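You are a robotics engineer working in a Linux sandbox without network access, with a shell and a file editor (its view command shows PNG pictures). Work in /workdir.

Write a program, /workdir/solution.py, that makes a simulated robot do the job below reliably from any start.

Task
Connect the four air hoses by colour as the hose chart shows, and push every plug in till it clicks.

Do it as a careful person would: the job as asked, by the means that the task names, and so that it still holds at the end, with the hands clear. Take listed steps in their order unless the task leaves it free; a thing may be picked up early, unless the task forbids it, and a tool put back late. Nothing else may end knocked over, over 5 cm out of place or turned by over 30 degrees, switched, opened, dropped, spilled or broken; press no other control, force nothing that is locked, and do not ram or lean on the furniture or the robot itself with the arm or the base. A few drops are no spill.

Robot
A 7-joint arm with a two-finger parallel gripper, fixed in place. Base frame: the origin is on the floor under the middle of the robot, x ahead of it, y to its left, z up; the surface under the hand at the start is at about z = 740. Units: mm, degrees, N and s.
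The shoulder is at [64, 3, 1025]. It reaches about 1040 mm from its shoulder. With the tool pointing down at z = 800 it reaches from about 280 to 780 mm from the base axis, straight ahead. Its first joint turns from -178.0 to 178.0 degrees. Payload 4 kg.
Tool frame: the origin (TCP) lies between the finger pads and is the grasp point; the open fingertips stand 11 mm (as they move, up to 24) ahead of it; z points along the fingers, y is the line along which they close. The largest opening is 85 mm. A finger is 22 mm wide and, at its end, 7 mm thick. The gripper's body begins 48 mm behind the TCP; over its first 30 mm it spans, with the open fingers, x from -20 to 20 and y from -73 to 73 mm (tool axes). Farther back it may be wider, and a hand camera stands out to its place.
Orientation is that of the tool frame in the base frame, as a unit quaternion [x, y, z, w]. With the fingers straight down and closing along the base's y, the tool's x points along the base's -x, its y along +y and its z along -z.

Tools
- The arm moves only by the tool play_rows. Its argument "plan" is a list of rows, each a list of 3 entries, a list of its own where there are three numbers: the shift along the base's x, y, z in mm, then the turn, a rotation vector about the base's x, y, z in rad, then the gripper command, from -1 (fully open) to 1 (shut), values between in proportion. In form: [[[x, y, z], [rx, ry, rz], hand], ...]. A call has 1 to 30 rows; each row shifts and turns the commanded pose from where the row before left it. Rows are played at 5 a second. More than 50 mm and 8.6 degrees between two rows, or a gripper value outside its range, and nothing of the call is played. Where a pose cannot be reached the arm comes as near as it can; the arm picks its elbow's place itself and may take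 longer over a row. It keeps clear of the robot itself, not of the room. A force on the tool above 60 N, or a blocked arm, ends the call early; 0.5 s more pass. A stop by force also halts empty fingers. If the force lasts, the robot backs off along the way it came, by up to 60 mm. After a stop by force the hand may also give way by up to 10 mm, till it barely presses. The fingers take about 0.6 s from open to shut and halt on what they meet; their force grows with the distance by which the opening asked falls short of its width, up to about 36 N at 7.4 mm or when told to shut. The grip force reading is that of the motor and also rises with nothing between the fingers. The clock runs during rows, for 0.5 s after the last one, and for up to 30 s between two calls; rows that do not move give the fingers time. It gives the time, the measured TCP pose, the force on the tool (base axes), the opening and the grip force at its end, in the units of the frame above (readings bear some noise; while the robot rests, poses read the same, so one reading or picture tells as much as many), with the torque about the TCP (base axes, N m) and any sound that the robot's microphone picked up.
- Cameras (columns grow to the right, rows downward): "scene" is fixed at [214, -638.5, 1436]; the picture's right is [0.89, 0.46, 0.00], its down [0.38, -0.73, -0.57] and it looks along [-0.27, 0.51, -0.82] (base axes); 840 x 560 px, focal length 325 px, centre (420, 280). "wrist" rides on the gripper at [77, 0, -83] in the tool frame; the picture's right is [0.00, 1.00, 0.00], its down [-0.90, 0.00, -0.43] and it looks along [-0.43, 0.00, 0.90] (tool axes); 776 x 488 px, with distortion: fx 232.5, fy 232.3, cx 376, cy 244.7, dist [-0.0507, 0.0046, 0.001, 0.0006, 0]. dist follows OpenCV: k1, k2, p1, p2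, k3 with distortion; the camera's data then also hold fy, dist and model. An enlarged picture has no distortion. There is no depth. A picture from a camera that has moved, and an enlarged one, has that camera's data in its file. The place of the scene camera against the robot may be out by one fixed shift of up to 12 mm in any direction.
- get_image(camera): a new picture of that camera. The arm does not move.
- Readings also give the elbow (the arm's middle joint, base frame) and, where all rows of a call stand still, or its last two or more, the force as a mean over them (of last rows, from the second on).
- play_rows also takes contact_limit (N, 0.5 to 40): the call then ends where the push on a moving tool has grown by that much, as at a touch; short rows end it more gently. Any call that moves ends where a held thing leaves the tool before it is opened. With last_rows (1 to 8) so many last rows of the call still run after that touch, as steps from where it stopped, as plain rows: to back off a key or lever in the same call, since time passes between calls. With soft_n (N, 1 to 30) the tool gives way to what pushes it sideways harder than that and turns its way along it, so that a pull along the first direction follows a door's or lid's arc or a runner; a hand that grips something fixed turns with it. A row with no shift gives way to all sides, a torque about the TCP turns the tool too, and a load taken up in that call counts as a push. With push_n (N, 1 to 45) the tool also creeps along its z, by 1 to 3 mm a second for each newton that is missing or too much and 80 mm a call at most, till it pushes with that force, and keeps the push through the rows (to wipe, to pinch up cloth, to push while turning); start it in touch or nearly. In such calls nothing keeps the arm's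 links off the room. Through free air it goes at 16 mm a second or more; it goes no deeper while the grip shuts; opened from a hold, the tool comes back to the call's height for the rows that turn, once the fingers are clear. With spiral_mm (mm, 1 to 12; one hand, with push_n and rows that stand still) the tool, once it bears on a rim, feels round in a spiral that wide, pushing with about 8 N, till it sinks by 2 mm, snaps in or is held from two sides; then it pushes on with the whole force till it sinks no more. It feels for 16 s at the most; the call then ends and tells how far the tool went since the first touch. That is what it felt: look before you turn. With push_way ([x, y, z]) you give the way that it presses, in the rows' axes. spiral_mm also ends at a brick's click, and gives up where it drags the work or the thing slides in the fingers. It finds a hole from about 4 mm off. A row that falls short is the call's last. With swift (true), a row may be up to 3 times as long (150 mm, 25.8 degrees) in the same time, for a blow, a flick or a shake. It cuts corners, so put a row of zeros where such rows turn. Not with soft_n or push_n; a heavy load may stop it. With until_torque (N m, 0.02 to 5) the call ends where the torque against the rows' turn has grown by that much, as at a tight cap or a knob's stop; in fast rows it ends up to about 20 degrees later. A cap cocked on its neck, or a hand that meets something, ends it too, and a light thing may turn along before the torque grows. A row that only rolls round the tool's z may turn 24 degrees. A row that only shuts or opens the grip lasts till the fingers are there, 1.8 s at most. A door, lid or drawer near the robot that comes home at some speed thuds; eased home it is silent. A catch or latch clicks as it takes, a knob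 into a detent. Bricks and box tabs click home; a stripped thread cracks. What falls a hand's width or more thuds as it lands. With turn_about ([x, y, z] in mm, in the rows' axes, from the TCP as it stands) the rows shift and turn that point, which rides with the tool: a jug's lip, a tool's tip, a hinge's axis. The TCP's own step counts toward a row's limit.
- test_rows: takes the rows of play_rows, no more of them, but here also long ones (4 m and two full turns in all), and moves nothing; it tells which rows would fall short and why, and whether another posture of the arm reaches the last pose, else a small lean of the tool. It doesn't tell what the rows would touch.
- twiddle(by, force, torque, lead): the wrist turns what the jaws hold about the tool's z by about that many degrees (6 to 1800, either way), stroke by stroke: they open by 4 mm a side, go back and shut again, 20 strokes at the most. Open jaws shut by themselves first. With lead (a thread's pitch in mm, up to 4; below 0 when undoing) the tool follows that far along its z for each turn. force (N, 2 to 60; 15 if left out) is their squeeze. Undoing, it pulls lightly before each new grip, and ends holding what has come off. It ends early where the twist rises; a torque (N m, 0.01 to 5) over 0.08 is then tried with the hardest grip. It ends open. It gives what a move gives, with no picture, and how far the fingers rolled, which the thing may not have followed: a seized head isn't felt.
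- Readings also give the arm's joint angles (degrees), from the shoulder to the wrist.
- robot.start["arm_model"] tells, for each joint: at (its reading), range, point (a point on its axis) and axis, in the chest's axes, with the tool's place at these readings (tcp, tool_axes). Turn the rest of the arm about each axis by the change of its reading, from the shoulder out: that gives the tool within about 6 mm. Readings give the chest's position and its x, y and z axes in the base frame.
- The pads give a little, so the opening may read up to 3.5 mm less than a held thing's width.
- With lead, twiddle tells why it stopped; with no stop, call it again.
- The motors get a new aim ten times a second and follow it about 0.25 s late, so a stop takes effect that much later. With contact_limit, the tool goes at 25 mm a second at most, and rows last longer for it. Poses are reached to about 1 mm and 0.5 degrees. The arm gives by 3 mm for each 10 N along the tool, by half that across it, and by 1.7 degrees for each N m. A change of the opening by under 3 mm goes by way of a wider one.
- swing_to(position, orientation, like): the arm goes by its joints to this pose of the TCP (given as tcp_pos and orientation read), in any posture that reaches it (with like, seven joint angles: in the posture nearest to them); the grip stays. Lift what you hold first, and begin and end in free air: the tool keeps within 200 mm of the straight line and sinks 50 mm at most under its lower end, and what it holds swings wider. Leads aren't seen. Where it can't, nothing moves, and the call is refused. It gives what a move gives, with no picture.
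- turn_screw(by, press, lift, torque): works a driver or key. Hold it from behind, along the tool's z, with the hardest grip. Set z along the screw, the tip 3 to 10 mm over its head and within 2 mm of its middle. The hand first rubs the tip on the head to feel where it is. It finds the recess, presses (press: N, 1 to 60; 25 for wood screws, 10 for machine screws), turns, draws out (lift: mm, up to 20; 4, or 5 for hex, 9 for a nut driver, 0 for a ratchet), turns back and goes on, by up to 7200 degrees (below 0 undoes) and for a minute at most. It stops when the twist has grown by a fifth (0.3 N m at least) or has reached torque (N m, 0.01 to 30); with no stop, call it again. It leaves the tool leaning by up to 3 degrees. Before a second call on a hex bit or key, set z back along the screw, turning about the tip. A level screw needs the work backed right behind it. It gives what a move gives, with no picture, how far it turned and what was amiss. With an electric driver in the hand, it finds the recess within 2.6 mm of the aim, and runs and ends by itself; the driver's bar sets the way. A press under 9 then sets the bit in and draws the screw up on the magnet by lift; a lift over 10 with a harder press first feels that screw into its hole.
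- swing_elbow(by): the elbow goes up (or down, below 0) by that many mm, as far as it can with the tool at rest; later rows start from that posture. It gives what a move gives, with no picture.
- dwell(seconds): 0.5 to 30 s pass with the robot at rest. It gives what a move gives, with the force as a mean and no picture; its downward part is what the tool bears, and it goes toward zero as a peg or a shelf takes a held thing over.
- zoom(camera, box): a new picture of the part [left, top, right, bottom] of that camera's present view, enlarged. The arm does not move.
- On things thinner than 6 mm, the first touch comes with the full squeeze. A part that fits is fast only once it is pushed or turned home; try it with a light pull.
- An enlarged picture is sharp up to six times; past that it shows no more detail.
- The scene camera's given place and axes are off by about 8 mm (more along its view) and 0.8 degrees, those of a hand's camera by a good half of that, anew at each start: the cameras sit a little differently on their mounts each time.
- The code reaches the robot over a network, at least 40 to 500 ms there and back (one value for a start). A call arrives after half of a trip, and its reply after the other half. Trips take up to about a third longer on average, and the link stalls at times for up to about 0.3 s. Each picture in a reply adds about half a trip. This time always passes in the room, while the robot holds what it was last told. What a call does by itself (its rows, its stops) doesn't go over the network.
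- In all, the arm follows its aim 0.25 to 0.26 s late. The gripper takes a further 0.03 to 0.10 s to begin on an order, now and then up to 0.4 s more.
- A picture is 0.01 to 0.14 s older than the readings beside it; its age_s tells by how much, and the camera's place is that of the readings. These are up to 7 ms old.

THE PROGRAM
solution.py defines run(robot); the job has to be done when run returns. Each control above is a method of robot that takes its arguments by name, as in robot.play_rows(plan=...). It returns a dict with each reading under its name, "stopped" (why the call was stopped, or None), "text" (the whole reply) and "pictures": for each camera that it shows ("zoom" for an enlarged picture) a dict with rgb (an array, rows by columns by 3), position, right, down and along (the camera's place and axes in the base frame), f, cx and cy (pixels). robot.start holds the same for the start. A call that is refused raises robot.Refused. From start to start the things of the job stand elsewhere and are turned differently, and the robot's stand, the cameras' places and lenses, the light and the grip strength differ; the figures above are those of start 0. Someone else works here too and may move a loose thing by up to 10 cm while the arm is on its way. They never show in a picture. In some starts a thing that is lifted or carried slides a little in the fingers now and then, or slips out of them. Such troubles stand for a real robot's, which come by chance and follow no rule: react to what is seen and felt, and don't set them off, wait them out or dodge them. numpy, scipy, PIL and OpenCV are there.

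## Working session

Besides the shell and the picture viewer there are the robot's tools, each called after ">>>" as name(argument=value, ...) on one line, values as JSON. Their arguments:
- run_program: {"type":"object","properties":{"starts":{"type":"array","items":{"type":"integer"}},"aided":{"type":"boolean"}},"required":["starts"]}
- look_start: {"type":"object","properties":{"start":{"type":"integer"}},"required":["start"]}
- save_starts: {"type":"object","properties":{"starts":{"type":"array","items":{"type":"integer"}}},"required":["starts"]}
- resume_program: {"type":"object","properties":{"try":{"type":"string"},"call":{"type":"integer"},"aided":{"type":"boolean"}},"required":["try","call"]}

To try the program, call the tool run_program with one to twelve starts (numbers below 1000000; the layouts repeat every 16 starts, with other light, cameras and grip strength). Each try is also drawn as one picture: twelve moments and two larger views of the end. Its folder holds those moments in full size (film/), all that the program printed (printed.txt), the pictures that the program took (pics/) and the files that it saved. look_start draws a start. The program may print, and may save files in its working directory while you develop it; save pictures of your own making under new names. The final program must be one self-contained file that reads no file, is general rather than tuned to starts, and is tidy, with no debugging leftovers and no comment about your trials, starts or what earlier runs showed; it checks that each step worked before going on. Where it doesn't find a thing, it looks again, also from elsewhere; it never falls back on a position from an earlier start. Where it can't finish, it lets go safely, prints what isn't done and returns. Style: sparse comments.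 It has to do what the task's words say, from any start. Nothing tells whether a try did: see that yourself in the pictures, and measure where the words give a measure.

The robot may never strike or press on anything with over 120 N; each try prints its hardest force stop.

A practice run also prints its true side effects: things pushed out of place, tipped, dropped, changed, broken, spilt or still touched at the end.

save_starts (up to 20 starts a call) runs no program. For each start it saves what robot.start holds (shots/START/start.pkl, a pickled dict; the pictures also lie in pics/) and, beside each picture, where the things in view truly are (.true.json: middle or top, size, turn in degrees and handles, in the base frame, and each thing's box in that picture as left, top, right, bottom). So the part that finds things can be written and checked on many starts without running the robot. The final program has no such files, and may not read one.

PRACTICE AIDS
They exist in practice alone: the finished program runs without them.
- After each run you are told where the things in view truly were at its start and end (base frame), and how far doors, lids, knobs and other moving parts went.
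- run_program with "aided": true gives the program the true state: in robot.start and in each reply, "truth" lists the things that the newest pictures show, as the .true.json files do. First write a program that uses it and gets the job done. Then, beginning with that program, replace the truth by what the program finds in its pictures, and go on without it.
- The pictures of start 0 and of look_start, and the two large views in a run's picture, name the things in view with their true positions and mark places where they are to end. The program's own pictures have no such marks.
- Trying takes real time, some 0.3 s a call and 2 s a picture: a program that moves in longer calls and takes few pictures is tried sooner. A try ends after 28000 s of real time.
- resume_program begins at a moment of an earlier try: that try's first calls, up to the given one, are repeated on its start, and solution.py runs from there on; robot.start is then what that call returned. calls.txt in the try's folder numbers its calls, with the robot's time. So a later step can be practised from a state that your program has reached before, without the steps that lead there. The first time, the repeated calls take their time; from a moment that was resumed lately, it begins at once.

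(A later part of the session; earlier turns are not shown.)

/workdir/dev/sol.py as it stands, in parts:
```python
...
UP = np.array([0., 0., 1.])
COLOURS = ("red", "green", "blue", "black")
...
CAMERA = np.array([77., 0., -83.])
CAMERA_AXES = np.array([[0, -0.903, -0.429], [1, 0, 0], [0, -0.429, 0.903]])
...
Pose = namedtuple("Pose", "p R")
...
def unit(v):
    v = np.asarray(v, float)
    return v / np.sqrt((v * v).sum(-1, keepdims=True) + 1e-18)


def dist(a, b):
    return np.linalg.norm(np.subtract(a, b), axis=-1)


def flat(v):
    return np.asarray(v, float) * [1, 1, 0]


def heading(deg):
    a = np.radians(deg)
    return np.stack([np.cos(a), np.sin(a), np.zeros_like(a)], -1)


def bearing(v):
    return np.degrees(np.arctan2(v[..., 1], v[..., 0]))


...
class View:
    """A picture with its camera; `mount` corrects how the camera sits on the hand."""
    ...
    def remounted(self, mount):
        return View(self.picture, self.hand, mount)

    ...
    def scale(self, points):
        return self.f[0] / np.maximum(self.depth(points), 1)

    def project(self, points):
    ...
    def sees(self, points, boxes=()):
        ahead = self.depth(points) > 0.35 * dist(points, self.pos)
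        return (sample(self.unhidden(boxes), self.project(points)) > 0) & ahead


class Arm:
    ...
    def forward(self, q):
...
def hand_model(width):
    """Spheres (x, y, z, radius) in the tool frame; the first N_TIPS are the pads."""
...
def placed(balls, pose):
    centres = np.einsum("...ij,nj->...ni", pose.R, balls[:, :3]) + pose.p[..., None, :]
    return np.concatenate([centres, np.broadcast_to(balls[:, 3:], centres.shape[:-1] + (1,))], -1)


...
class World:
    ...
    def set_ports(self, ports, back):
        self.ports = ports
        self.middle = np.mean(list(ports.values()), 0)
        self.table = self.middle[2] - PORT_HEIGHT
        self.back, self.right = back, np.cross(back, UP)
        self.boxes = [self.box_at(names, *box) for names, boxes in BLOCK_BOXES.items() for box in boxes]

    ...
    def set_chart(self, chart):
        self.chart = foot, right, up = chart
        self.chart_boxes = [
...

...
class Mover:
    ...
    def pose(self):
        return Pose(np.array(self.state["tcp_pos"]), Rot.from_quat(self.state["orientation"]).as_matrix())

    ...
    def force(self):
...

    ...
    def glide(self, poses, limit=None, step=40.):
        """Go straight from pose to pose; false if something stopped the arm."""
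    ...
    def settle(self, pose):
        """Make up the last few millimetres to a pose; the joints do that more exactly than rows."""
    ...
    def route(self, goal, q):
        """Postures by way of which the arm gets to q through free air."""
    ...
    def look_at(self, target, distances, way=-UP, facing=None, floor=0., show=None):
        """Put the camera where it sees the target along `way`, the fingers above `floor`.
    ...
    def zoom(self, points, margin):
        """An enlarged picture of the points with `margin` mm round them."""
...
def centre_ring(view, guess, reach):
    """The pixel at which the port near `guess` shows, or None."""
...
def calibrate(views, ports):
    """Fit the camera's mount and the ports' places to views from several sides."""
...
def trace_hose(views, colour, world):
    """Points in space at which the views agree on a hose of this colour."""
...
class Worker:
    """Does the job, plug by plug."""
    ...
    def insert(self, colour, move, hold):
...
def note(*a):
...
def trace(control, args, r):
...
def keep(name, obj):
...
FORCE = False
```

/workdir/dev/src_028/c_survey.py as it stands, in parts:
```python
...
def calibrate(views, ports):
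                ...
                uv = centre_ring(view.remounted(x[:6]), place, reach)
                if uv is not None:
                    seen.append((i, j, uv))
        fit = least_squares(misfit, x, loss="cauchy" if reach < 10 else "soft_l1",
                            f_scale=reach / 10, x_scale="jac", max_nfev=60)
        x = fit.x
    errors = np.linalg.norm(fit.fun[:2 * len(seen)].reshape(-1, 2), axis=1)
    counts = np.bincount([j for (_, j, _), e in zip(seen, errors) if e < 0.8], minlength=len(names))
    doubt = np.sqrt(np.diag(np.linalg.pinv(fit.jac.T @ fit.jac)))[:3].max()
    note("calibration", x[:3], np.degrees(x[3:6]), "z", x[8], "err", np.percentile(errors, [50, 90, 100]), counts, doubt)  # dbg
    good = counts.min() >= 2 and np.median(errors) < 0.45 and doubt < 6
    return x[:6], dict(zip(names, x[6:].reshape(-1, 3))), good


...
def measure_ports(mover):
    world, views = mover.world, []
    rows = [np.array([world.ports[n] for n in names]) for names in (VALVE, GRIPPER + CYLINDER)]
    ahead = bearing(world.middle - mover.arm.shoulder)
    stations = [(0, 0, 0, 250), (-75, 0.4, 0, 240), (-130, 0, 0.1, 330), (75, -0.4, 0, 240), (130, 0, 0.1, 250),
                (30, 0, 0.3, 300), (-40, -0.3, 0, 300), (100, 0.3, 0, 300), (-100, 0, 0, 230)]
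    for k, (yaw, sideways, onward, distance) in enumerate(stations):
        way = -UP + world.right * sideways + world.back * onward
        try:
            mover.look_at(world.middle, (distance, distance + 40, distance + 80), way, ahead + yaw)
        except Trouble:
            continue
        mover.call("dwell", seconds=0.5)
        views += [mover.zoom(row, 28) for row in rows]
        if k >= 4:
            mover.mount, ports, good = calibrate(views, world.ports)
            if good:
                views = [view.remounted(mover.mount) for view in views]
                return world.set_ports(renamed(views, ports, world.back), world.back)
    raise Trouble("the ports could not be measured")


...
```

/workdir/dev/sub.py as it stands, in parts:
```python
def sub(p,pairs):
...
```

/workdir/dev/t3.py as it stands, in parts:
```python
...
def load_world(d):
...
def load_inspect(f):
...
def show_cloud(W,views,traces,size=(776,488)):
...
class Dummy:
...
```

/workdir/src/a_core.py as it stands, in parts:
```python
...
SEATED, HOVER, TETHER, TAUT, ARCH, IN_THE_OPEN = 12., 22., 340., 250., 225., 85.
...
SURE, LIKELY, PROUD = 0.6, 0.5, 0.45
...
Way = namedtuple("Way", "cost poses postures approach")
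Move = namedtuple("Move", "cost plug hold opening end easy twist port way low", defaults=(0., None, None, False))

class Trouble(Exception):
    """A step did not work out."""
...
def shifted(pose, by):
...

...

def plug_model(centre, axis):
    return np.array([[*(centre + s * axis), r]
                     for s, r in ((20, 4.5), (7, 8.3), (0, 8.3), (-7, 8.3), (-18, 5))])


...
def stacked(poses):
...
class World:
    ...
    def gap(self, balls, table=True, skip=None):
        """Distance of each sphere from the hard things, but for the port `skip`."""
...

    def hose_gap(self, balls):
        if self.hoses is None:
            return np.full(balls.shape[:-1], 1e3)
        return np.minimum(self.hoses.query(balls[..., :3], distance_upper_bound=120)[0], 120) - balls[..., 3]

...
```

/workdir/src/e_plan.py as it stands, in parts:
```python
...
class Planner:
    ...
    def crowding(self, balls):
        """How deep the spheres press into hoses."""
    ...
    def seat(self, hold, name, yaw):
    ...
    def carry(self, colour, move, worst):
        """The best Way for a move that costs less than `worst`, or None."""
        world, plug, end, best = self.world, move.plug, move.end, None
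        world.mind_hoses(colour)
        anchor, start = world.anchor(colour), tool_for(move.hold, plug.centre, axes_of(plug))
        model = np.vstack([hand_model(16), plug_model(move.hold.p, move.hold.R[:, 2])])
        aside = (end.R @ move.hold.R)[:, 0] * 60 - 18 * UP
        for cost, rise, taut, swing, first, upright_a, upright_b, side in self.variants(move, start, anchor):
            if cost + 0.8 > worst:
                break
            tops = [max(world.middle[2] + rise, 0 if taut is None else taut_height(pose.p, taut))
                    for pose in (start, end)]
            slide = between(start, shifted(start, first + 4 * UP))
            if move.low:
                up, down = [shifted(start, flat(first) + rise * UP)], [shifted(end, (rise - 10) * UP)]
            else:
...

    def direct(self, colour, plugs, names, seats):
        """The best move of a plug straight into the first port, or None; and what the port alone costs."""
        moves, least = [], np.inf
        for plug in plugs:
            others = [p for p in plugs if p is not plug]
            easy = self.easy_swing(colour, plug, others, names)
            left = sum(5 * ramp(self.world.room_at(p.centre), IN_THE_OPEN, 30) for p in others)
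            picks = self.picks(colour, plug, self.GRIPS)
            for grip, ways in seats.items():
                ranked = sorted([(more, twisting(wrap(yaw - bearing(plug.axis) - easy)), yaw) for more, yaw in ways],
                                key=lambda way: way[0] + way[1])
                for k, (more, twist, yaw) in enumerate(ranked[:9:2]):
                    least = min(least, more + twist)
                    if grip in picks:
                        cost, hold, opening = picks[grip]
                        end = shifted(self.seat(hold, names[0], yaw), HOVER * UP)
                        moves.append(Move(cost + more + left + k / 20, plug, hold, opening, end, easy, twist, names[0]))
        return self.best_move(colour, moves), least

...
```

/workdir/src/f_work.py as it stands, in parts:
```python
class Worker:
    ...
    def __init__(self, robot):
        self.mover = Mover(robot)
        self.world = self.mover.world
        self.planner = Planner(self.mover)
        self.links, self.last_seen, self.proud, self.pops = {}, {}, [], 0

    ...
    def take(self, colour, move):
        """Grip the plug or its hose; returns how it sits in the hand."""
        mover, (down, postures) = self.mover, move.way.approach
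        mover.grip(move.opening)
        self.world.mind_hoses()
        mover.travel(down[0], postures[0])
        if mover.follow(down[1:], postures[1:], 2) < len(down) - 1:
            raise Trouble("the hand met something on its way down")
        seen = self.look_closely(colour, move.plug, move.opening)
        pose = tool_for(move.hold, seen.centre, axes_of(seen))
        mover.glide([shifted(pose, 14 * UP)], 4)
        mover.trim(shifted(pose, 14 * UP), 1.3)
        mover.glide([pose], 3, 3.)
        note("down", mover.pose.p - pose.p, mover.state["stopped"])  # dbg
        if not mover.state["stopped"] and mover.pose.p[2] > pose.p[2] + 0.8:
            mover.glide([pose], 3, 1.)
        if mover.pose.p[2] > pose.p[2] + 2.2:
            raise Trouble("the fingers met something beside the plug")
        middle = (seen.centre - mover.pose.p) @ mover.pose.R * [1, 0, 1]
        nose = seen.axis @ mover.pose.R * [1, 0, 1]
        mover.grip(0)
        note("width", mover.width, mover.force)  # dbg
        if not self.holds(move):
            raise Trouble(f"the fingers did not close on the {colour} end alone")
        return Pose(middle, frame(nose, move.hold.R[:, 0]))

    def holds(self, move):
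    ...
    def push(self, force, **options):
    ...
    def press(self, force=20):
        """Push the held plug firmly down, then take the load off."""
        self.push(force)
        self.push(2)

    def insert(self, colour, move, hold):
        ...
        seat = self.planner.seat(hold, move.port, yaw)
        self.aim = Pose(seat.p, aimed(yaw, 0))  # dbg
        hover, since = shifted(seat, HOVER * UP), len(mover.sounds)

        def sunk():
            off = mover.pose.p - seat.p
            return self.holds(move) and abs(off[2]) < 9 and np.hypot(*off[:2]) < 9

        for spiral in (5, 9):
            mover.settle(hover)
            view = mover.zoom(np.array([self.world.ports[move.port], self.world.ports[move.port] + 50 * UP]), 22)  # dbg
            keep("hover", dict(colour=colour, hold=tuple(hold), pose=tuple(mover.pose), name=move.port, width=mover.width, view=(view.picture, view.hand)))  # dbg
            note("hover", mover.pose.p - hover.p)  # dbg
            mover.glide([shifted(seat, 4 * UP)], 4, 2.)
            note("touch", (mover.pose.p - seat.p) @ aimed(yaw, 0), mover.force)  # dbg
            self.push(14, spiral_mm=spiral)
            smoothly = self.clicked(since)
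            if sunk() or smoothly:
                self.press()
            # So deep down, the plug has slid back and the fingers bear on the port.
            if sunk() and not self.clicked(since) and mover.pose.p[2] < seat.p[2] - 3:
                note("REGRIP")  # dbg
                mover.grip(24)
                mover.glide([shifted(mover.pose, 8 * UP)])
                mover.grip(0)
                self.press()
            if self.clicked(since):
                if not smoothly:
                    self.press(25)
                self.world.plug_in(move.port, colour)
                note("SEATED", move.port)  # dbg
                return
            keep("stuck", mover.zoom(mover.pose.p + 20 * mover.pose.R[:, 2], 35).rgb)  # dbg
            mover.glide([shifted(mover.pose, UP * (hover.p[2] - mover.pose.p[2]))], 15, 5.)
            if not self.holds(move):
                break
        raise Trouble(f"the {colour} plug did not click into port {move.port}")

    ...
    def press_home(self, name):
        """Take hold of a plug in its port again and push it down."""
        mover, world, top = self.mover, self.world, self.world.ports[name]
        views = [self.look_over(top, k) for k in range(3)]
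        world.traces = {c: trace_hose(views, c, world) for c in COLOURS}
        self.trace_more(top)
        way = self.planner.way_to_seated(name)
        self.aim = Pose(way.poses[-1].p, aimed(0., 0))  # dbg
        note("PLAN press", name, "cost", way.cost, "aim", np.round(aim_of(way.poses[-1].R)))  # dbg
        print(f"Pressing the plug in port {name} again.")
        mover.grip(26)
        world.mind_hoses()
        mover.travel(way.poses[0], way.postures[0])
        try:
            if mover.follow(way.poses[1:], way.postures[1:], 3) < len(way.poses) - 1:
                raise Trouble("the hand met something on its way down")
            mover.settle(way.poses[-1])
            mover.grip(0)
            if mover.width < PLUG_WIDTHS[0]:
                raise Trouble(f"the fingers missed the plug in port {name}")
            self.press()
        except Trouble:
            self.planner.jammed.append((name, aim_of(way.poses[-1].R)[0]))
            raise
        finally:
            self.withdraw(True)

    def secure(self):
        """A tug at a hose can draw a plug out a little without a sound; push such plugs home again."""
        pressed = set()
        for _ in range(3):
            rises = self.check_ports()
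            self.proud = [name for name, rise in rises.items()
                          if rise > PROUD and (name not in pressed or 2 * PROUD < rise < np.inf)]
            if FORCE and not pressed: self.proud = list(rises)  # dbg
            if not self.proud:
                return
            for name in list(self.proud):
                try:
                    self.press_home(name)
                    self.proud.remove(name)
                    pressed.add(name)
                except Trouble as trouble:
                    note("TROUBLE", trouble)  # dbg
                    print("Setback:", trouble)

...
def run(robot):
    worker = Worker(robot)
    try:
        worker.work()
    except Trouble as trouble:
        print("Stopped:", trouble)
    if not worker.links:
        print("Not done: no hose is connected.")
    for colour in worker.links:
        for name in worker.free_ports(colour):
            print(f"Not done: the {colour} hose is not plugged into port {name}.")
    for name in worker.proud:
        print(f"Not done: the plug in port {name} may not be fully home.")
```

```bash
cd /workdir && cat runs/031_start123/pics/019_zoom.json; echo; sed -n 60,100p dev/t3.py; python3 - <<'E'
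import json,glob
for f in glob.glob('shots/123/**/*.true.json',recursive=True):
    d=json.load(open(f));print(f,str(d)[:1500])
E
grep inspect runs/031_start123/log.txt | head -5 | cut -c1-120; sed -n 1,40p runs/031_start123/trace.txt | cut -c1-170
```

```text
{"position": [490.2, -383.8, 1047.7], "right": [-0.6451, -0.7641, 0.003], "down": [-0.7587, 0.641, 0.116], "along": [-0.0905, 0.0726, -0.9932], "f": 760.2, "cx": 365.8, "cy": 594.4, "age_s": 0.04}
    class Refused(Exception): pass
def offline(f):
    d=os.path.dirname(f);r=Dummy();r.start=pickle.load(open(d+'/start.pkl','rb'))
    w=Worker(r);o=pickle.load(open(glob.glob(d+'/world_*.pkl')[0],'rb'))
    W=w.world;W.set_ports(o['ports'],o['back']);W.set_chart(o['chart']);w.links=o['links'];w.mover.mount=o['mount']
    _,i,views,close=load_inspect(f);W.seated=i['seated']
    W.traces={c:trace_hose(views,c,W) for c in COLOURS}
    w.mover.state=dict(r.start);w.mover.state['joint angles']=i['joints'];w.mover.state['width']=28
    plugs=[fit_plug(z,s,i['colour'],W) for s,z in close]
    return w,i['colour'],[p for p in plugs if p.score>0.5]
shots/123/pics/000_wrist.true.json {'time_s': 0.0, 'things': [{'name': 'blue air hose', 'centre': [708.0, -149.0, 743.0], 'corners': [[739.0, -73.0, 742.0], [632.0, -214.0, 747.0], [668.0, -241.0, 747.0], [766.0, -89.0, 742.0]], 'top_z': 747.0, 'box': [395, 285, 460, 327]}, {'name': 'blue hose plug', 'centre': [620.0, -231.0, 747.0], 'size': [14.0, 16.0, 46.0], 'yaw': 55.0, 'tilt': 90, 'foot_top_z': [740.0, 754.0], 'box': [390, 273, 408, 287]}, {'name': 'blue hose plug', 'centre': [656.0, -258.0, 747.0], 'size': [14.0, 16.0, 46.0], 'yaw': 54.0, 'tilt': 90, 'foot_top_z': [740.0, 754.0], 'box': [379, 287, 396, 299]}, {'name': 'red air hose', 'centre': [657.0, -57.0, 743.0], 'corners':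 [[681.0, 19.0, 742.0], [588.0, -129.0, 747.0], [626.0, -152.0, 747.0], [715.0, 1.0, 742.0]], 'top_z': 747.0, 'box': [434, 268, 495, 300]}, {'name': 'red hose plug', 'centre': [577.0, -147.0, 747.0], 'size': [14.0, 16.0, 46.0], 'yaw': 85.0, 'tilt': 90, 'foot_top_z': [740.0, 754.0], 'box': [429, 258, 448, 270]}, {'name': 'red hose plug', 'centre': [616.0, -170.0, 747.0], 'size': [14.0, 16.0, 46.0], 'yaw': 57.0, 'tilt': 90, 'foot_top_z': [740.0, 754.0], 'box': [417, 272, 435, 284]}, {'name': 'green air hose', 'centre': [150.0, -504.0, 743.0], 'corners': [[69.0, -509.0, 742.0], [81.0, -544.0, 742.0], [250.0, -497.0, 747.0], [236.0, -454.0, 747.0]], 'top_z': 747.0, 'box': [186, -23, 275, 93]}, {'name': 'green hose plug', 'centre': [256.0, -447.0, 747.0], 'size': [14.0, 16.0, 46.0], 'yaw': 15.0, 'tilt': 90, 'foot_top_z': [740.0, 754.0], 
shots/123/pics/000_scene.true.json {'time_s': 0.0, 'things': [{'name': 'blue air hose', 'centre': [708.0, -149.0, 743.0], 'corners': [[739.0, -73.0, 742.0], [632.0, -214.0, 747.0], [668.0, -241.0, 747.0], [766.0, -89.0, 742.0]], 'top_z': 747.0, 'box': [190, 289, 280, 338]}, {'name': 'blue hose plug', 'centre': [620.0, -231.0, 747.0], 'size': [14.0, 16.0, 46.0], 'yaw': 55.0, 'tilt': 90, 'foot_top_z': [740.0, 754.0], 'box': [278, 288, 298, 300]}, {'name': 'blue hose plug', 'centre': [656.0, -258.0, 747.0], 'size': [14.0, 16.0, 46.0], 'yaw': 54.0, 'tilt': 90, 'foot_top_z': [740.0, 754.0], 'box': [268, 281, 287, 292]}, {'name': 'red air hose', 'centre': [657.0, -57.0, 743.0], 'corners': [[681.0, 19.0, 742.0], [588.0, -129.0, 747.0], [626.0, -152.0, 747.0], [715.0, 1.0, 742.0]], 'top_z': 747.0, 'box': [188, 315, 284, 375]}, {'name': 'red hose plug', 'centre': [577.0, -147.0, 747.0], 'size': [14.0, 16.0, 46.0], 'yaw': 85.0, 'tilt': 90, 'foot_top_z':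 [740.0, 754.0], 'box': [282, 311, 302, 325]}, {'name': 'red hose plug', 'centre': [616.0, -170.0, 747.0], 'size': [14.0, 16.0, 46.0], 'yaw': 57.0, 'tilt': 90, 'foot_top_z': [740.0, 754.0], 'box': [269, 304, 289, 317]}, {'name': 'green air hose', 'centre': [150.0, -504.0, 743.0], 'corners': [[69.0, -509.0, 742.0], [81.0, -544.0, 742.0], [250.0, -497.0, 747.0], [236.0, -454.0, 747.0]], 'top_z': 747.0, 'box': [458, 243, 525, 256]}, {'name': 'green hose plug', 'centre': [256.0, -447.0, 747.0], 'size': [14.0, 16.0, 46.0], 'yaw': 15.0, 'tilt': 90, 'foot_top_z': [740.0, 754.0],
[47] inspect blue (-109,-94,7|7,0|0.70) (-114,-49,7|7,-0|0.72) {'red': (473, 748), 'green': (0, 0), 'blue': (617, 748), 
[80] inspect black (381,-37,7|149,0|0.65) (358,-76,7|149,-0|0.67) (460,-333,7|89,0|0.33) {'red': (615, 804), 'green': (1
[92] inspect red (-139,-183,7|13,0|0.68) (-149,-139,7|13,0|0.70) {'red': (908, 748), 'green': (184, 842), 'blue': (608, 
[119] inspect red (-204,-232,7|-16,-0|0.74) (-148,-141,7|5,0|0.74) {'red': (640, 748), 'green': (364, 744), 'blue': (615
[169] inspect red (-152,-141,10|-5,-15|0.77) (-127,-179,7|-2,0|0.75) {'red': (753, 758), 'green': (131, 840), 'blue': (6
1 1 play_rows {'plan': 2} 1.4 [393.4, -278.0, 1100.3] [-0.4, 0.0, 0.7] 28.0 [ -22   17   25   77   -7   87 -133] {'mean force': '[0.04, -0.13, 0.3]'}
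2 2 get_image {'camera': 'wrist'} None None None None [] {}
3 4 swing_to {} 5.2 [395.7, -297.5, 1068.5] [-0.3, 1.1, 0.3] 28.0 [-59  16 -23  86   7  73 -77] {}
4 6 swing_to {} 8.8 [429.2, -290.3, 1109.9] [0.1, 0.1, -0.1] 28.0 [-96  14 -72  94  22  59 -21] {}
5 6 swing_to {} 10.2 [429.4, -290.0, 1039.9] [0.2, 0.9, -0.2] 28.0 [-90  17 -66 104  28  47 -27] {}
6 7 zoom {'camera': 'wrist', 'box': [204, 109, 547, 325]} None None None None [] {'2.16 times; it has a': ''}
7 9 swing_to {} 12.2 [430.0, -289.7, 1110.6] [0.1, -0.4, 0.0] 28.0 [-86   9 -56  94  13  57 -14] {}
8 10 swing_to {} 14.9 [493.8, -336.6, 1075.3] [-0.3, -0.5, 0.1] 28.0 [-66   9 -29 110   6  18  -3] {}
9 11 swing_to {} 17.7 [483.4, -386.0, 1100.5] [-0.4, 0.3, 0.1] 28.0 [-46   9  -3 126   1 -22   6] {}
10 13 swing_to {} 19.3 [483.5, -386.3, 1029.6] [-0.5, 0.4, 0.4] 28.0 [-43  19   0 132   1 -38   5] {}
11 15 zoom {'camera': 'wrist', 'box': [167, 87, 584, 349]} None None None None [] {'1.74 times; it has a': ''}
12 17 swing_to {} 22.5 [484.5, -390.8, 960.2] [-0.3, -0.1, -0.7] 28.0 [-43  21   0 116   1  -1   4] {}
13 18 swing_to {} 25.2 [455.4, -353.6, 942.5] [-0.1, 0.2, -0.5] 28.0 [-43  24   0 100  -1  37   3] {}
14 20 dwell {'seconds': 0.5} 26.3 [455.4, -353.7, 942.8] [-0.3, -1.2, -0.8] 28.0 [-43  24   0 100  -1  37   3] {'mean force': '[-0.14, 0.01, 0.49]'}
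15 21 zoom {'camera': 'wrist', 'box': [271, 71, 494, 212]} None None None None [] {'3.27 times; it has a': ''}
16 23 zoom {'camera': 'wrist', 'box': [235, 204, 501, 371]} None None None None [] {'2.83 times; it has a': ''}
17 25 swing_to {} 30.0 [494.9, -343.9, 897.9] [-0.2, 0.1, -0.8] 28.0 [-23  39  13  81   8  58 -49] {}
18 26 swing_to {} 33.5 [547.1, -308.7, 906.7] [0.1, 0.2, 0.0] 28.0 [  -3   55   25   61   18   80 -103] {}
19 27 dwell {'seconds': 0.5} 34.5 [546.9, -309.0, 906.9] [0.4, -1.0, -1.0] 28.0 [  -3   55   25   61   18   80 -103] {'mean force': '[-0.27, -0.16, -0.13]'}
20 29 zoom {'camera': 'wrist', 'box': [131, 101, 461, 309]} None None None None [] {'2.17 times; it has a': ''}
21 31 zoom {'camera': 'wrist', 'box': [226, 121, 657, 392]} None None None None [] {'1.64 times; it has a': ''}
22 32 swing_to {} 36.8 [518.8, -351.6, 1024.1] [-0.3, -0.2, 1.0] 28.0 [ -24   44   15   47    6   95 -126] {}
23 33 dwell {'seconds': 0.5} 37.9 [518.6, -351.8, 1023.6] [-0.1, -0.3, -1.0] 28.0 [ -24   44   15   47    6   95 -125] {'mean force': '[0.06, -0.27, 0.14]'}
24 33 zoom {'camera': 'wrist', 'box': [208, 163, 443, 311]} None None None None [] {'3.18 times; it has a': ''}
25 35 zoom {'camera': 'wrist', 'box': [265, 89, 587, 291]} None None None None [] {'2.27 times; it has a': ''}
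26 37 swing_to {} 42.7 [559.8, -699.1, 1122.2] [-0.4, 0.4, 1.0] 28.0 [ -40   47    9   52   51   35 -104] {}
27 40 swing_to {} 47.2 [647.9, -675.7, 1087.9] [0.0, 0.4, -0.4] 28.0 [-57  50   0  58 100 -23 -84] {}
28 41 swing_to {} 50.9 [421.6, -447.0, 906.7] [0.2, 0.4, 0.2] 28.0 [-73  54  -8  62 148 -82 -63] {}
29 42 dwell {'seconds': 0.5} 52.0 [421.8, -447.0, 906.6] [0.0, 0.0, -0.3] 28.0 [-73  54  -8  62 148 -82 -63] {'mean force': '[0.01, -0.09, -0.06]'}
30 44 zoom {'camera': 'wrist', 'box': [286, 114, 627, 329]} None None None None [] {'2.11 times; it has a': ''}
31 46 zoom {'camera': 'wrist', 'box': [84, 106, 520, 379]} None None None None [] {'1.61 times; it has a': ''}
32 47 swing_to {} 54.6 [472.8, -418.4, 945.5] [-0.3, 0.5, -0.5] 28.0 [-42  49  28  55 146 -90 -34] {}
33 48 dwell {'seconds': 0.5} 55.7 [472.7, -418.5, 945.1] [0.6, -0.3, -0.6] 28.0 [-42  49  28  55 146 -90 -34] {'mean force': '[-0.05, 0.14, -0.24]'}
34 49 zoom {'camera': 'wrist', 'box': [294, 166, 576, 343]} None None None None [] {'2.63 times; it has a': ''}
35 50 zoom {'camera': 'wrist', 'box': [117, 40, 520, 294]} None None None None [] {'1.73 times; it has a': ''}
36 60 swing_to {} 62.3 [600.7, -262.1, 1021.3] [-0.6, 0.6, -0.4] 28.0 [-12  43  41  56 146 -88 -95] {}
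37 63 get_image {'camera': 'wrist'} None None None None [] {}
38 64 zoom {'camera': 'wrist', 'box': [309, 151, 429, 226]} None None None None [] {'6.38 times; it has a': ''}
39 66 zoom {'camera': 'wrist', 'box': [338, 144, 457, 219]} None None None None [] {'6.34 times; it has a': ''}
40 67 swing_to {} 65.8 [493.5, -273.8, 997.2] [-0.2, 1.0, 0.0] 28.0 [-46  20   4 101 140 -50 -63] {}
```

```bash
cd /workdir && cat > dev/t13.py <<'E'
import sys,json; sys.path.insert(0,'/workdir/dev')
from t3 import *
def calib_views(d):
    n=int([l for l in open(d+'/log.txt') if 'calibration' in l][-1].split(']')[0][1:])
    T=[l.split() for l in open(d+'/trace.txt')]
    zooms=[int(t[0]) for t in T if t[2]=='zoom' and int(t[0])<=n]
    dw=min(int(t[0]) for t in T if t[2]=='dwell')
    files=sorted(glob.glob(d+'/pics/*_zoom.json'),key=lambda f:int(os.path.basename(f).split('_')[0]))
    views=[]
    for z,f in zip(zooms,files):
        if z<dw: continue
        p={k:np.array(v) if isinstance(v,list) else v for k,v in json.load(open(f)).items()}
        p['rgb']=cv2.imread(f[:-4]+'png')[...,::-1].copy()
        A=np.column_stack([p[k] for k in('right','down','along')]);R=A@CAMERA_AXES.T
        views.append(View(p,placed(hand_model(28),Pose(p['position']-R@CAMERA,R))))
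    return views
if __name__=='__main__':
    d=sys.argv[1];W,mount=load_world(d);views=calib_views(d)
    m,ports,good=calibrate(views,W.ports)
    ims=[]
    for i,v in enumerate(views):
        v=v.remounted(m);o=[]
        for n,p in sorted(ports.items()):
            uv=centre_ring(v,p,3)
            if uv is not None: o.append('%s%s'%(n,np.round((uv-v.project(p))/v.scale(p),1)))
        print(i,' '.join(o))
        im=v.rgb[...,::-1].copy()
        for p in ports.values(): cv2.circle(im,tuple(v.project(p).astype(int).tolist()),3,(255,0,255),-1)
        ims.append(cv2.resize(im,(388,244),interpolation=cv2.INTER_AREA))
    while len(ims)%4: ims.append(ims[0]*0)
    cv2.imwrite('dev/t.png',np.vstack([np.hstack(ims[i:i+4]) for i in range(0,len(ims),4)]))
    o=W.ports['1']
    for p in ([620,-231],[656,-258],[577,-147],[616,-170],[256,-447]):
        q=np.r_[p,0]-o;print(p,np.round([q@W.right,q@W.back]))
E
python3 dev/t13.py runs/031_start123; grep -E "inspect green" runs/031_start123/log.txt | head -1 | cut -c1-100
```

```text
[0] calibration [-4.9   0.86 -3.64] [-0.45 -0.2   1.69] z 796.84 err [0.2  0.44 1.13] [7 9 7 6 3 4 5 2] 2.07
0 1[0. 0.] 2[0.1 0. ] 3[-0.   0.3] 4[0.1 0.1]
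1 A[0.1 0. ] B[-0. -0.]
2 1[0.1 0.3] 2[0.1 0.1] 3[0.2 0. ] 4[0. 0.]
3 1[-0.1  0.5] 2[-0.1  0.1] 3[-0.1  0. ] 4[-0.  -0.1] C[-0.2 -0.1]
4 2[0. 0.] 3[0.3 0.1] 4[-0.   0.1]
5 2[-0.3 -0. ] 3[-0.  -0.1] 4[-0.3 -0. ] A[0.1 0.2] B[ 0.2 -0.1] C[-0.1  0.1] D[-0.1 -0.5]
6 1[0.1 0.4] 2[ 0.2 -0. ] 3[ 0.1 -0.1] B[ 0.1 -0.7] C[-0.2  0.1]
7 1[-0.  0.] 2[ 0.  -0.2] 3[ 0.1 -0.4] B[ 0.  -1.1] C[-0.3 -0.1]
8 1[-0.  0.] 2[-0.2  0. ] 4[-0.2 -0.3]
9 1[-0. -0.] 2[-0.2  0.2] A[0.1 0.1] B[-0.1  0.2] C[ 0.5 -0.2] D[ 0.  -0.3]
[620, -231] [-108.  -95.]
[656, -258] [-115.  -50.]
[577, -147] [-137. -185.]
[616, -170] [-149. -141.]
[256, -447] [ 302. -200.]
[450] inspect green (324,-162,7|151,0|0.73) (302,-201,7|151,0|0.72) {'red': (362, 856), 'green': (59
```

View /workdir/dev/t.png

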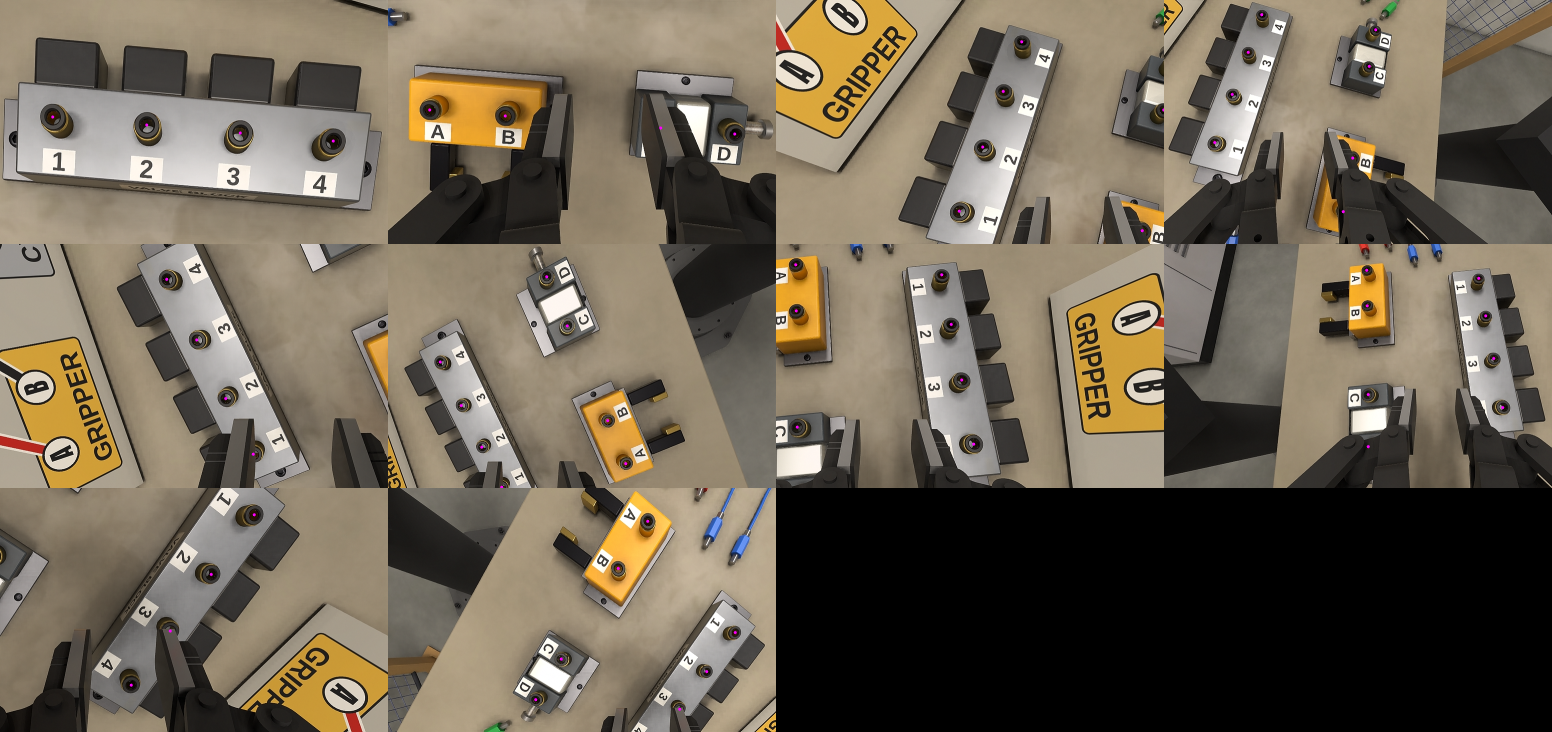

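```bash
cd /workdir && cat > dev/t14.py <<'E'
import sys,json; sys.path.insert(0,'/workdir/dev')
from t13 import *
np.set_printoptions(precision=2,suppress=True,linewidth=200)
def cov(views,ports):
    names=sorted(ports);P=np.array([ports[n] for n in names])
    nb=[(a,b) for a in range(8) for b in range(a) if abs(dist(P[a],P[b])-60)<6]
    seen=[(i,j) for i,v in enumerate(views) for j in range(8) if unit(v.pos-P[j])[2]>0.72 and v.sees(P[j]+11*heading(np.arange(0,360,45.))[None]).all()]
    def f(x):
        pl=x[6:].reshape(-1,3);m=[v.remounted(x[:6]) for v in views];s=[v.project(pl) for v in m]
        return np.concatenate([s[i][j]/views[i].scale(P[j]) for i,j in seen]+[x[:3]/60,x[3:6]/0.1,2*(pl[:,2]-pl[:,2].mean()),[3*dist(pl[a],pl[b]) for a,b in nb]])
    x=np.r_[np.zeros(6),P.ravel()];J=np.array([(f(x+1e-5*e)-f(x))/1e-5 for e in np.eye(len(x))]).T
    s=np.sqrt(np.diag(np.linalg.pinv(J.T@J)))
    return s[:3],np.degrees(s[3:6]),s[6:].reshape(-1,3).max(0),np.bincount([j for _,j in seen],minlength=8)
def simulate(d,stations):
    r=Dummy();r.start=pickle.load(open(d+'/start.pkl','rb'));w=Worker(r);o=pickle.load(open(glob.glob(d+'/world_*.pkl')[0],'rb'))
    W=w.world;W.set_ports(o['ports'],o['back']);W.set_chart(o['chart']);m=w.mover;m.state=dict(r.start);m.state['width']=28
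    ahead=bearing(W.middle-m.arm.shoulder)
    m.state['joint angles']=np.array([ahead,19,0,132,1,-38,5.])
    def travel(goal,q):
        m.route(goal,q);m.state['joint angles']=q;m.state['tcp_pos']=goal.p;m.state['orientation']=Rot.from_matrix(goal.R).as_quat()
    P=m.arm.forward(m.joints)[0];m.state['tcp_pos']=P.p;m.state['orientation']=Rot.from_matrix(P.R).as_quat()
    m.travel=travel;views=[]
    for yaw,sideways,onward,distance,u,v in stations:
        try: m.look_at(W.middle+u*W.right+v*W.back,(distance,distance+40,distance+80),-UP+W.right*sideways+W.back*onward,ahead+yaw)
        except Trouble: continue
        A=m.pose.R@CAMERA_AXES;p=dict(r.start['pictures']['wrist']);p.update(position=m.pose.p+m.pose.R@CAMERA,right=A[:,0],down=A[:,1],along=A[:,2])
        views.append(View(p,placed(hand_model(28),m.pose)))
    return cov(views,W.ports)
OLD=[(0,0,0,250,0,0),(-75,0.4,0,240,0,0),(-130,0,0.1,330,0,0),(75,-0.4,0,240,0,0),(130,0,0.1,250,0,0)]
NEW=[(0,0,0,230,-90,-70),(0,0,0,230,90,-70)]+OLD[1:]
NEW2=[(0,0,0,230,-100,-70),(0,0,0,230,100,-70),(-75,0.4,0,240,0,0),(-130,0,0.1,330,0,0),(75,-0.4,0,240,0,0),(130,0,0.1,250,0,30)]
if __name__=='__main__':
  for d in sys.argv[1:]:
    for S in (OLD,NEW,NEW2): print(d[-8:],*simulate(d,S))
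E
python3 dev/t14.py runs/031_start123 runs/031_start113 runs/028_start124 runs/031_start138 runs/031_start133 runs/028_start112
```

```text
start123 [1.63 1.47 1.76] [0.3  0.37 1.33] [3.42 3.38 1.19] [4 5 4 3 3 4 4 3]
start123 [1.05 1.09 1.14] [0.23 0.19 0.17] [0.61 0.6  1.1 ] [4 6 5 3 4 5 6 4]
start123 [1.08 1.07 1.12] [0.22 0.2  0.16] [0.58 0.58 1.11] [4 6 5 4 3 5 6 4]
start113 [1.66 1.52 1.81] [0.31 0.37 1.33] [3.46 3.42 1.25] [4 4 5 4 2 4 4 2]
start113 [1.02 1.15 1.19] [0.24 0.19 0.16] [0.61 0.63 1.12] [4 5 6 4 4 6 5 3]
start113 [1.06 1.04 1.12] [0.22 0.2  0.16] [0.59 0.58 1.11] [4 5 6 4 3 6 5 4]
start124 [1.53 1.49 1.59] [0.31 0.37 1.19] [3.18 3.01 1.08] [5 5 4 4 3 3 4 3]
start124 [0.98 1.05 1.04] [0.22 0.18 0.16] [0.59 0.58 0.96] [5 6 5 4 4 5 6 4]
start124 [1.05 0.97 0.95] [0.2  0.19 0.16] [0.6  0.57 0.92] [5 6 5 5 3 5 6 4]
start138 [1.67 1.46 1.57] [0.3  0.39 1.21] [3.24 3.08 1.08] [5 5 4 4 3 3 3 3]
start138 [1.04 1.02 1.03] [0.21 0.19 0.16] [0.58 0.6  1.01] [5 5 5 4 4 5 5 4]
start138 [1.02 0.97 0.88] [0.2  0.19 0.16] [0.58 0.59 0.93] [5 5 6 5 3 5 5 4]
start133 [1.71 1.36 1.6 ] [0.28 0.38 1.31] [2.96 2.07 1.17] [5 4 4 4 2 3 4 3]
start133 [1.11 1.1  0.94] [0.23 0.21 0.19] [0.69 0.54 0.95] [6 5 4 4 3 5 5 3]
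start133 [1.05 1.08 0.89] [0.23 0.2  0.18] [0.67 0.52 0.95] [6 5 4 5 3 5 5 3]
start112 [1.64 1.39 1.58] [0.28 0.37 1.32] [3.44 3.36 1.18] [5 4 4 4 3 3 3 3]
start112 [1.02 1.04 0.94] [0.22 0.19 0.17] [0.57 0.58 1.02] [5 5 5 4 4 5 5 4]
start112 [1.05 1.05 0.93] [0.22 0.19 0.16] [0.59 0.59 1.05] [5 5 5 5 4 5 5 3]
```

```bash
cd /workdir && python3 dev/brief.py runs/031_start133:320-560 | cut -c1-160 | grep -v pushed; ls runs/031_start133/inspect_* | tr '\n' ' '; cat > /tmp/q.py <<'E'
import sys; sys.path.insert(0,'/workdir/dev')
from t3 import *
ims=[]
for n in sys.argv[1:]:
    f='runs/031_start133/inspect_%s.pkl'%n
    W,d,views,close=load_inspect(f);T={c:trace_hose(views,c,W) for c in COLOURS}
    P=T['red'];r=dist(flat(P),flat(W.ports['1']));k=r.argmin();print(n,r[k],P[k,2]-W.ports['1'][2],(r<25).sum())
    ims.append(show_cloud(W,views,T))
cv2.imwrite('dev/t.png',np.hstack(ims[:2])[...,::-1])
E
python3 /tmp/q.py $(ls runs/031_start133/inspect_* | sed 's/.*_//;s/.pkl//' | awk '$1>320 && $1<530')
```

```text
== runs/031_start133
[334] P blue 1 2.24 55/1 from (-175,1,7|14|0.77) to (0,0,90|-180)
[395] P blue 1 4.17 45/-1 from (-178,-5,7|41|0.73) to (0,0,90|-140)
[453] P blue 1 5.4 55/1 from (-149,58,7|9|0.70) to (-0,0,90|130)
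[513] P blue 1 6.71 22/-1 from (-173,-20,7|-92|0.81) to (0,0,90|-180) OK
[545] I black (321,-159,7|-99|0.62) 
runs/031_start133/inspect_047.pkl runs/031_start133/inspect_060.pkl runs/031_start133/inspect_072.pkl runs/031_start133/inspect_099.pkl runs/031_start133/inspect_136.pkl runs/031_start133/inspect_163.pkl runs/031_start133/inspect_198.pkl runs/031_start133/inspect_227.pkl runs/031_start133/inspect_260.pkl runs/031_start133/inspect_299.pkl runs/031_start133/inspect_334.pkl runs/031_start133/inspect_395.pkl runs/031_start133/inspect_453.pkl runs/031_start133/inspect_513.pkl runs/031_start133/inspect_545.pkl runs/031_start133/inspect_567.pkl runs/031_start133/inspect_595.pkl runs/031_start133/inspect_613.pkl runs/031_start133/inspect_647.pkl runs/031_start133/inspect_683.pkl runs/031_start133/inspect_691.pkl runs/031_start133/inspect_702.pkl runs/031_start133/inspect_713.pkl runs/031_start133/inspect_748.pkl runs/031_start133/inspect_773.pkl 334 6.397450151974576 33.50305309679493 67
395 1.2139027800080027 3.503053096794929 86
453 5.996101894051526 3.503053096794929 64
513 11.492401294580871 5.503053096794929 91
```

View /workdir/dev/t.png

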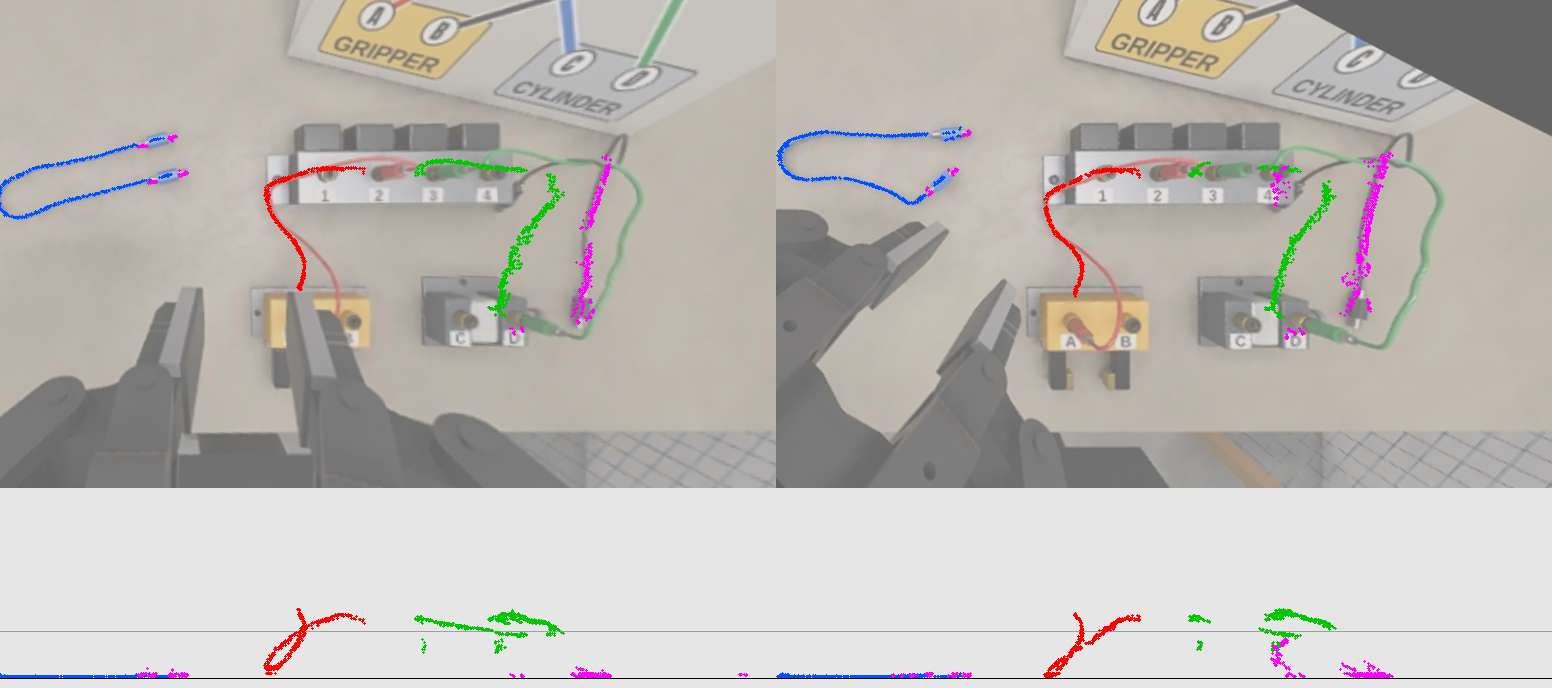

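```bash
cd /workdir && cp -r src dev/src_033 && python3 - <<'E'
import sys; sys.path.insert(0,'dev')
from sub import sub
sub('src/c_survey.py',[
('''    doubt = np.sqrt(np.diag(np.linalg.pinv(fit.jac.T @ fit.jac)))[:3].max()''',
 '''    doubt = np.sqrt(np.diag(np.linalg.pinv(fit.jac.T @ fit.jac))).max()'''),
('np.median(errors) < 0.45 and doubt < 6','np.median(errors) < 0.45 and doubt < 3'),
(('    stations = [(0, 0, 0, 250)','        except Trouble:'),
'''    # Without aims far apart, a roll of the camera would pass for a turn of the whole bench.
    stations = [(0, 0, 0, 230, -90, -70), (0, 0, 0, 230, 90, -70), (-75, 0.4, 0, 240, 0, 0), (-130, 0, 0.1, 330, 0, 0),
                (75, -0.4, 0, 240, 0, 0), (130, 0, 0.1, 250, 0, 0), (30, 0, 0.3, 300, 70, -50),
                (-40, -0.3, 0, 300, -70, -50), (100, 0.3, 0, 300, 50, 0), (-100, 0, 0, 230, -50, 0)]
    for k, (yaw, sideways, onward, distance, u, v) in enumerate(stations):
        aim, way = world.middle + world.right * u + world.back * v, world.right * sideways + world.back * onward - UP
        try:
            mover.look_at(aim, (distance, distance + 40, distance + 80), way, ahead + yaw)
'''),
('        if k >= 4:','        if k >= 5:'),
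])
sub('src/a_core.py',[
('''Move = namedtuple("Move", "cost plug hold opening end easy twist port way low", defaults=(0., None, None, False))''',
 '''Move = namedtuple("Move", "cost plug hold opening end easy twist port brush way low",
                  defaults=(0., None, (), None, False))'''),
('''    def hose_gap(self, balls):''','''    def hose_over(self, name, colour):
        """The level offset and direction of a hose of another colour that hangs over a port, or None."""
        for other in sorted(set(self.seated.values()) - {colour}):
            points = self.traces[other] - self.ports[name]
            points = flat(points[(abs(points[:, 2] - 25) < 25) & (dist(flat(points), 0) < 25)])
            if np.sum(dist(points, 0) < 10) >= 5:
                _, spread, ways = np.linalg.svd(points - points.mean(0), full_matrices=False)
                if spread[0] > 3 * spread[1]:
                    return points.mean(0) - ways[0] * (points.mean(0) @ ways[0]), ways[0]

    def hose_gap(self, balls):'''),
('''def plug_model(centre, axis):
    return np.array([[*(centre + s * axis), r]
                     for s, r in ((20, 4.5), (7, 8.3), (0, 8.3), (-7, 8.3), (-18, 5))])
''','''def laden_model(hold):
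    """Like hand_model, with a plug in the fingers; the last sphere is its tail."""
    plug = [[*(hold.p + s * hold.R[:, 2]), r] for s, r in ((20, 4.5), (7, 8.3), (0, 8.3), (-7, 8.3), (-18, 5))]
    return np.vstack([hand_model(16), plug])
'''),
])
sub('src/e_plan.py',[
('''        model = np.vstack([hand_model(16), plug_model(move.hold.p, move.hold.R[:, 2])])
        aside = (end.R @ move.hold.R)[:, 0] * 60 - 18 * UP
''','''        model, aside = laden_model(move.hold), (end.R @ move.hold.R)[:, 0] * 60 - 18 * UP
'''),
('''    def direct(self, colour, plugs, names, seats):''','''    def brush(self, hold, seat, offset, along):
        """Two shifts from the seat, between which the plug brushes a hose off the port; none if there is no room."""
        found = [(np.inf, ())]
        for beside, across in itertools.product((along, -along), np.outer((1, -1), np.cross(UP, along))):
            ends = [by + 20 * beside + 6 * UP for by in (offset - 26 * across, 22 * across)]
            balls = placed(laden_model(hold), stacked([shifted(seat, by) for by in np.linspace(*ends, 8)]))
            if self.world.gap(balls).min() > 4:
                found.append((self.crowding(balls[:1]) - offset @ across / 6, ends))
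        return min(found, key=lambda option: option[0])[1]

    def direct(self, colour, plugs, names, seats):'''),
('''        moves, least = [], np.inf
        for plug in plugs:''','''        moves, least, over = [], np.inf, self.world.hose_over(names[0], colour)
        for plug in plugs:'''),
('''                        end = shifted(self.seat(hold, names[0], yaw), HOVER * UP)
                        moves.append(Move(cost + more + left + k / 20, plug, hold, opening, end, easy, twist, names[0]))
''','''                        seat = self.seat(hold, names[0], yaw)
                        brush = self.brush(hold, seat, *over) if over else ()
                        cost += more + left + k / 20 + 2 * bool(over and not brush)
                        end = shifted(seat, HOVER * UP + (flat(brush[0]) if brush else 0))
                        moves.append(Move(cost, plug, hold, opening, end, easy, twist, names[0], brush))
'''),
])
sub('src/f_work.py',[
('''        self.links, self.last_seen, self.proud, self.pops = {}, {}, [], 0''','''        self.links, self.last_seen, self.proud, self.pops = {}, {}, set(), 0'''),
('''        """Push the held plug firmly down, then take the load off."""
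        self.push(force)
        self.push(2)
''','''        """Push the held plug firmly down, then take the load off; false if the push fell short."""
        self.push(force)
        firm = self.mover.force[2] > 0.6 * force
        self.push(2)
        return firm
'''),
('''        for spiral in (5, 9):
            mover.settle(hover)
''','''        def rise():
            mover.glide([shifted(mover.pose, UP * (hover.p[2] - mover.pose.p[2]))], 15, 5.)

        if move.brush:
            keep("brush", mover.zoom(mover.pose.p + 20 * mover.pose.R[:, 2], 50).rgb)  # dbg
            mover.glide([shifted(seat, by) for by in move.brush], 4, 5.)
            note("BRUSH", mover.pose.p - seat.p - move.brush[1], mover.state["stopped"])  # dbg
            keep("brush", mover.zoom(mover.pose.p + 20 * mover.pose.R[:, 2], 50).rgb)  # dbg
            rise()
        for spiral in (5, 9):
            mover.settle(hover)
'''),
('''            if sunk() or smoothly:
                self.press()
''','''            firm = (sunk() or smoothly) and self.press()
'''),
('''                if not smoothly:
                    self.press(25)
''','''                if not (smoothly and firm or self.press(25)):
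                    self.proud.add(move.port)
'''),
('''            mover.glide([shifted(mover.pose, UP * (hover.p[2] - mover.pose.p[2]))], 15, 5.)
            if not self.holds(move):''','''            rise()
            if not self.holds(move):'''),
('''                raise Trouble(f"the fingers missed the plug in port {name}")
            self.press()
''','''                raise Trouble(f"the fingers missed the plug in port {name}")
            if not self.press():
                raise Trouble(f"the arm could not press on the plug in port {name}")
'''),
('''            self.proud = [name for name, rise in rises.items()
                          if rise > PROUD and (name not in pressed or 2 * PROUD < rise < np.inf)]
            if FORCE and not pressed: self.proud = list(rises)  # dbg
''','''            self.proud = {name for name, rise in rises.items() if name in self.proud
                          or rise > PROUD and (name not in pressed or 2 * PROUD < rise < np.inf)}
'''),
('for name in list(self.proud):','for name in sorted(self.proud):'),
('for name in worker.proud:','for name in sorted(worker.proud):'),
])
E
grep -n plug_model src/*.py; sed -n '/^def measure_ports/,/^def survey/p' src/c_survey.py; python3 dev/build.py dev; cat dev/build.py; cat dev/dbg*.py 2>/dev/null | head -80
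```

```text
def measure_ports(mover):
    world, views = mover.world, []
    rows = [np.array([world.ports[n] for n in names]) for names in (VALVE, GRIPPER + CYLINDER)]
    ahead = bearing(world.middle - mover.arm.shoulder)
    # Without aims far apart, a roll of the camera would pass for a turn of the whole bench.
    stations = [(0, 0, 0, 230, -90, -70), (0, 0, 0, 230, 90, -70), (-75, 0.4, 0, 240, 0, 0), (-130, 0, 0.1, 330, 0, 0),
                (75, -0.4, 0, 240, 0, 0), (130, 0, 0.1, 250, 0, 0), (30, 0, 0.3, 300, 70, -50),
                (-40, -0.3, 0, 300, -70, -50), (100, 0.3, 0, 300, 50, 0), (-100, 0, 0, 230, -50, 0)]
    for k, (yaw, sideways, onward, distance, u, v) in enumerate(stations):
        aim, way = world.middle + world.right * u + world.back * v, world.right * sideways + world.back * onward - UP
        try:
            mover.look_at(aim, (distance, distance + 40, distance + 80), way, ahead + yaw)
        except Trouble:
            continue
        mover.call("dwell", seconds=0.5)
        views += [mover.zoom(row, 28) for row in rows]
        if k >= 5:
            mover.mount, ports, good = calibrate(views, world.ports)
            if good:
                views = [view.remounted(mover.mount) for view in views]
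                return world.set_ports(renamed(views, ports, world.back), world.back)
    raise Trouble("the ports could not be measured")


def survey(mover):
import sys,glob,re
# build.py final | dev [extra files]
mode=sys.argv[1]
src=''.join(open(f).read() for f in sorted(glob.glob('/workdir/src/*.py')))
if mode=='final':
    src=''.join(l for l in src.splitlines(True) if not l.rstrip().endswith('# dbg'))
    src=re.sub(r'except Trouble as trouble:\n(\s+)(continue|pass)',r'except Trouble:\n\1\2',src)
    open('/workdir/solution.py','w').write(src)
else:
    src+=open('/workdir/dev/debug.py').read()
    open('/workdir/dev/sol.py','w').write(src)
    for f in sys.argv[2:]: src+='\n\n'+open(f).read()
    open('/workdir/solution.py','w').write(src)
compile(src,'solution.py','exec')
```

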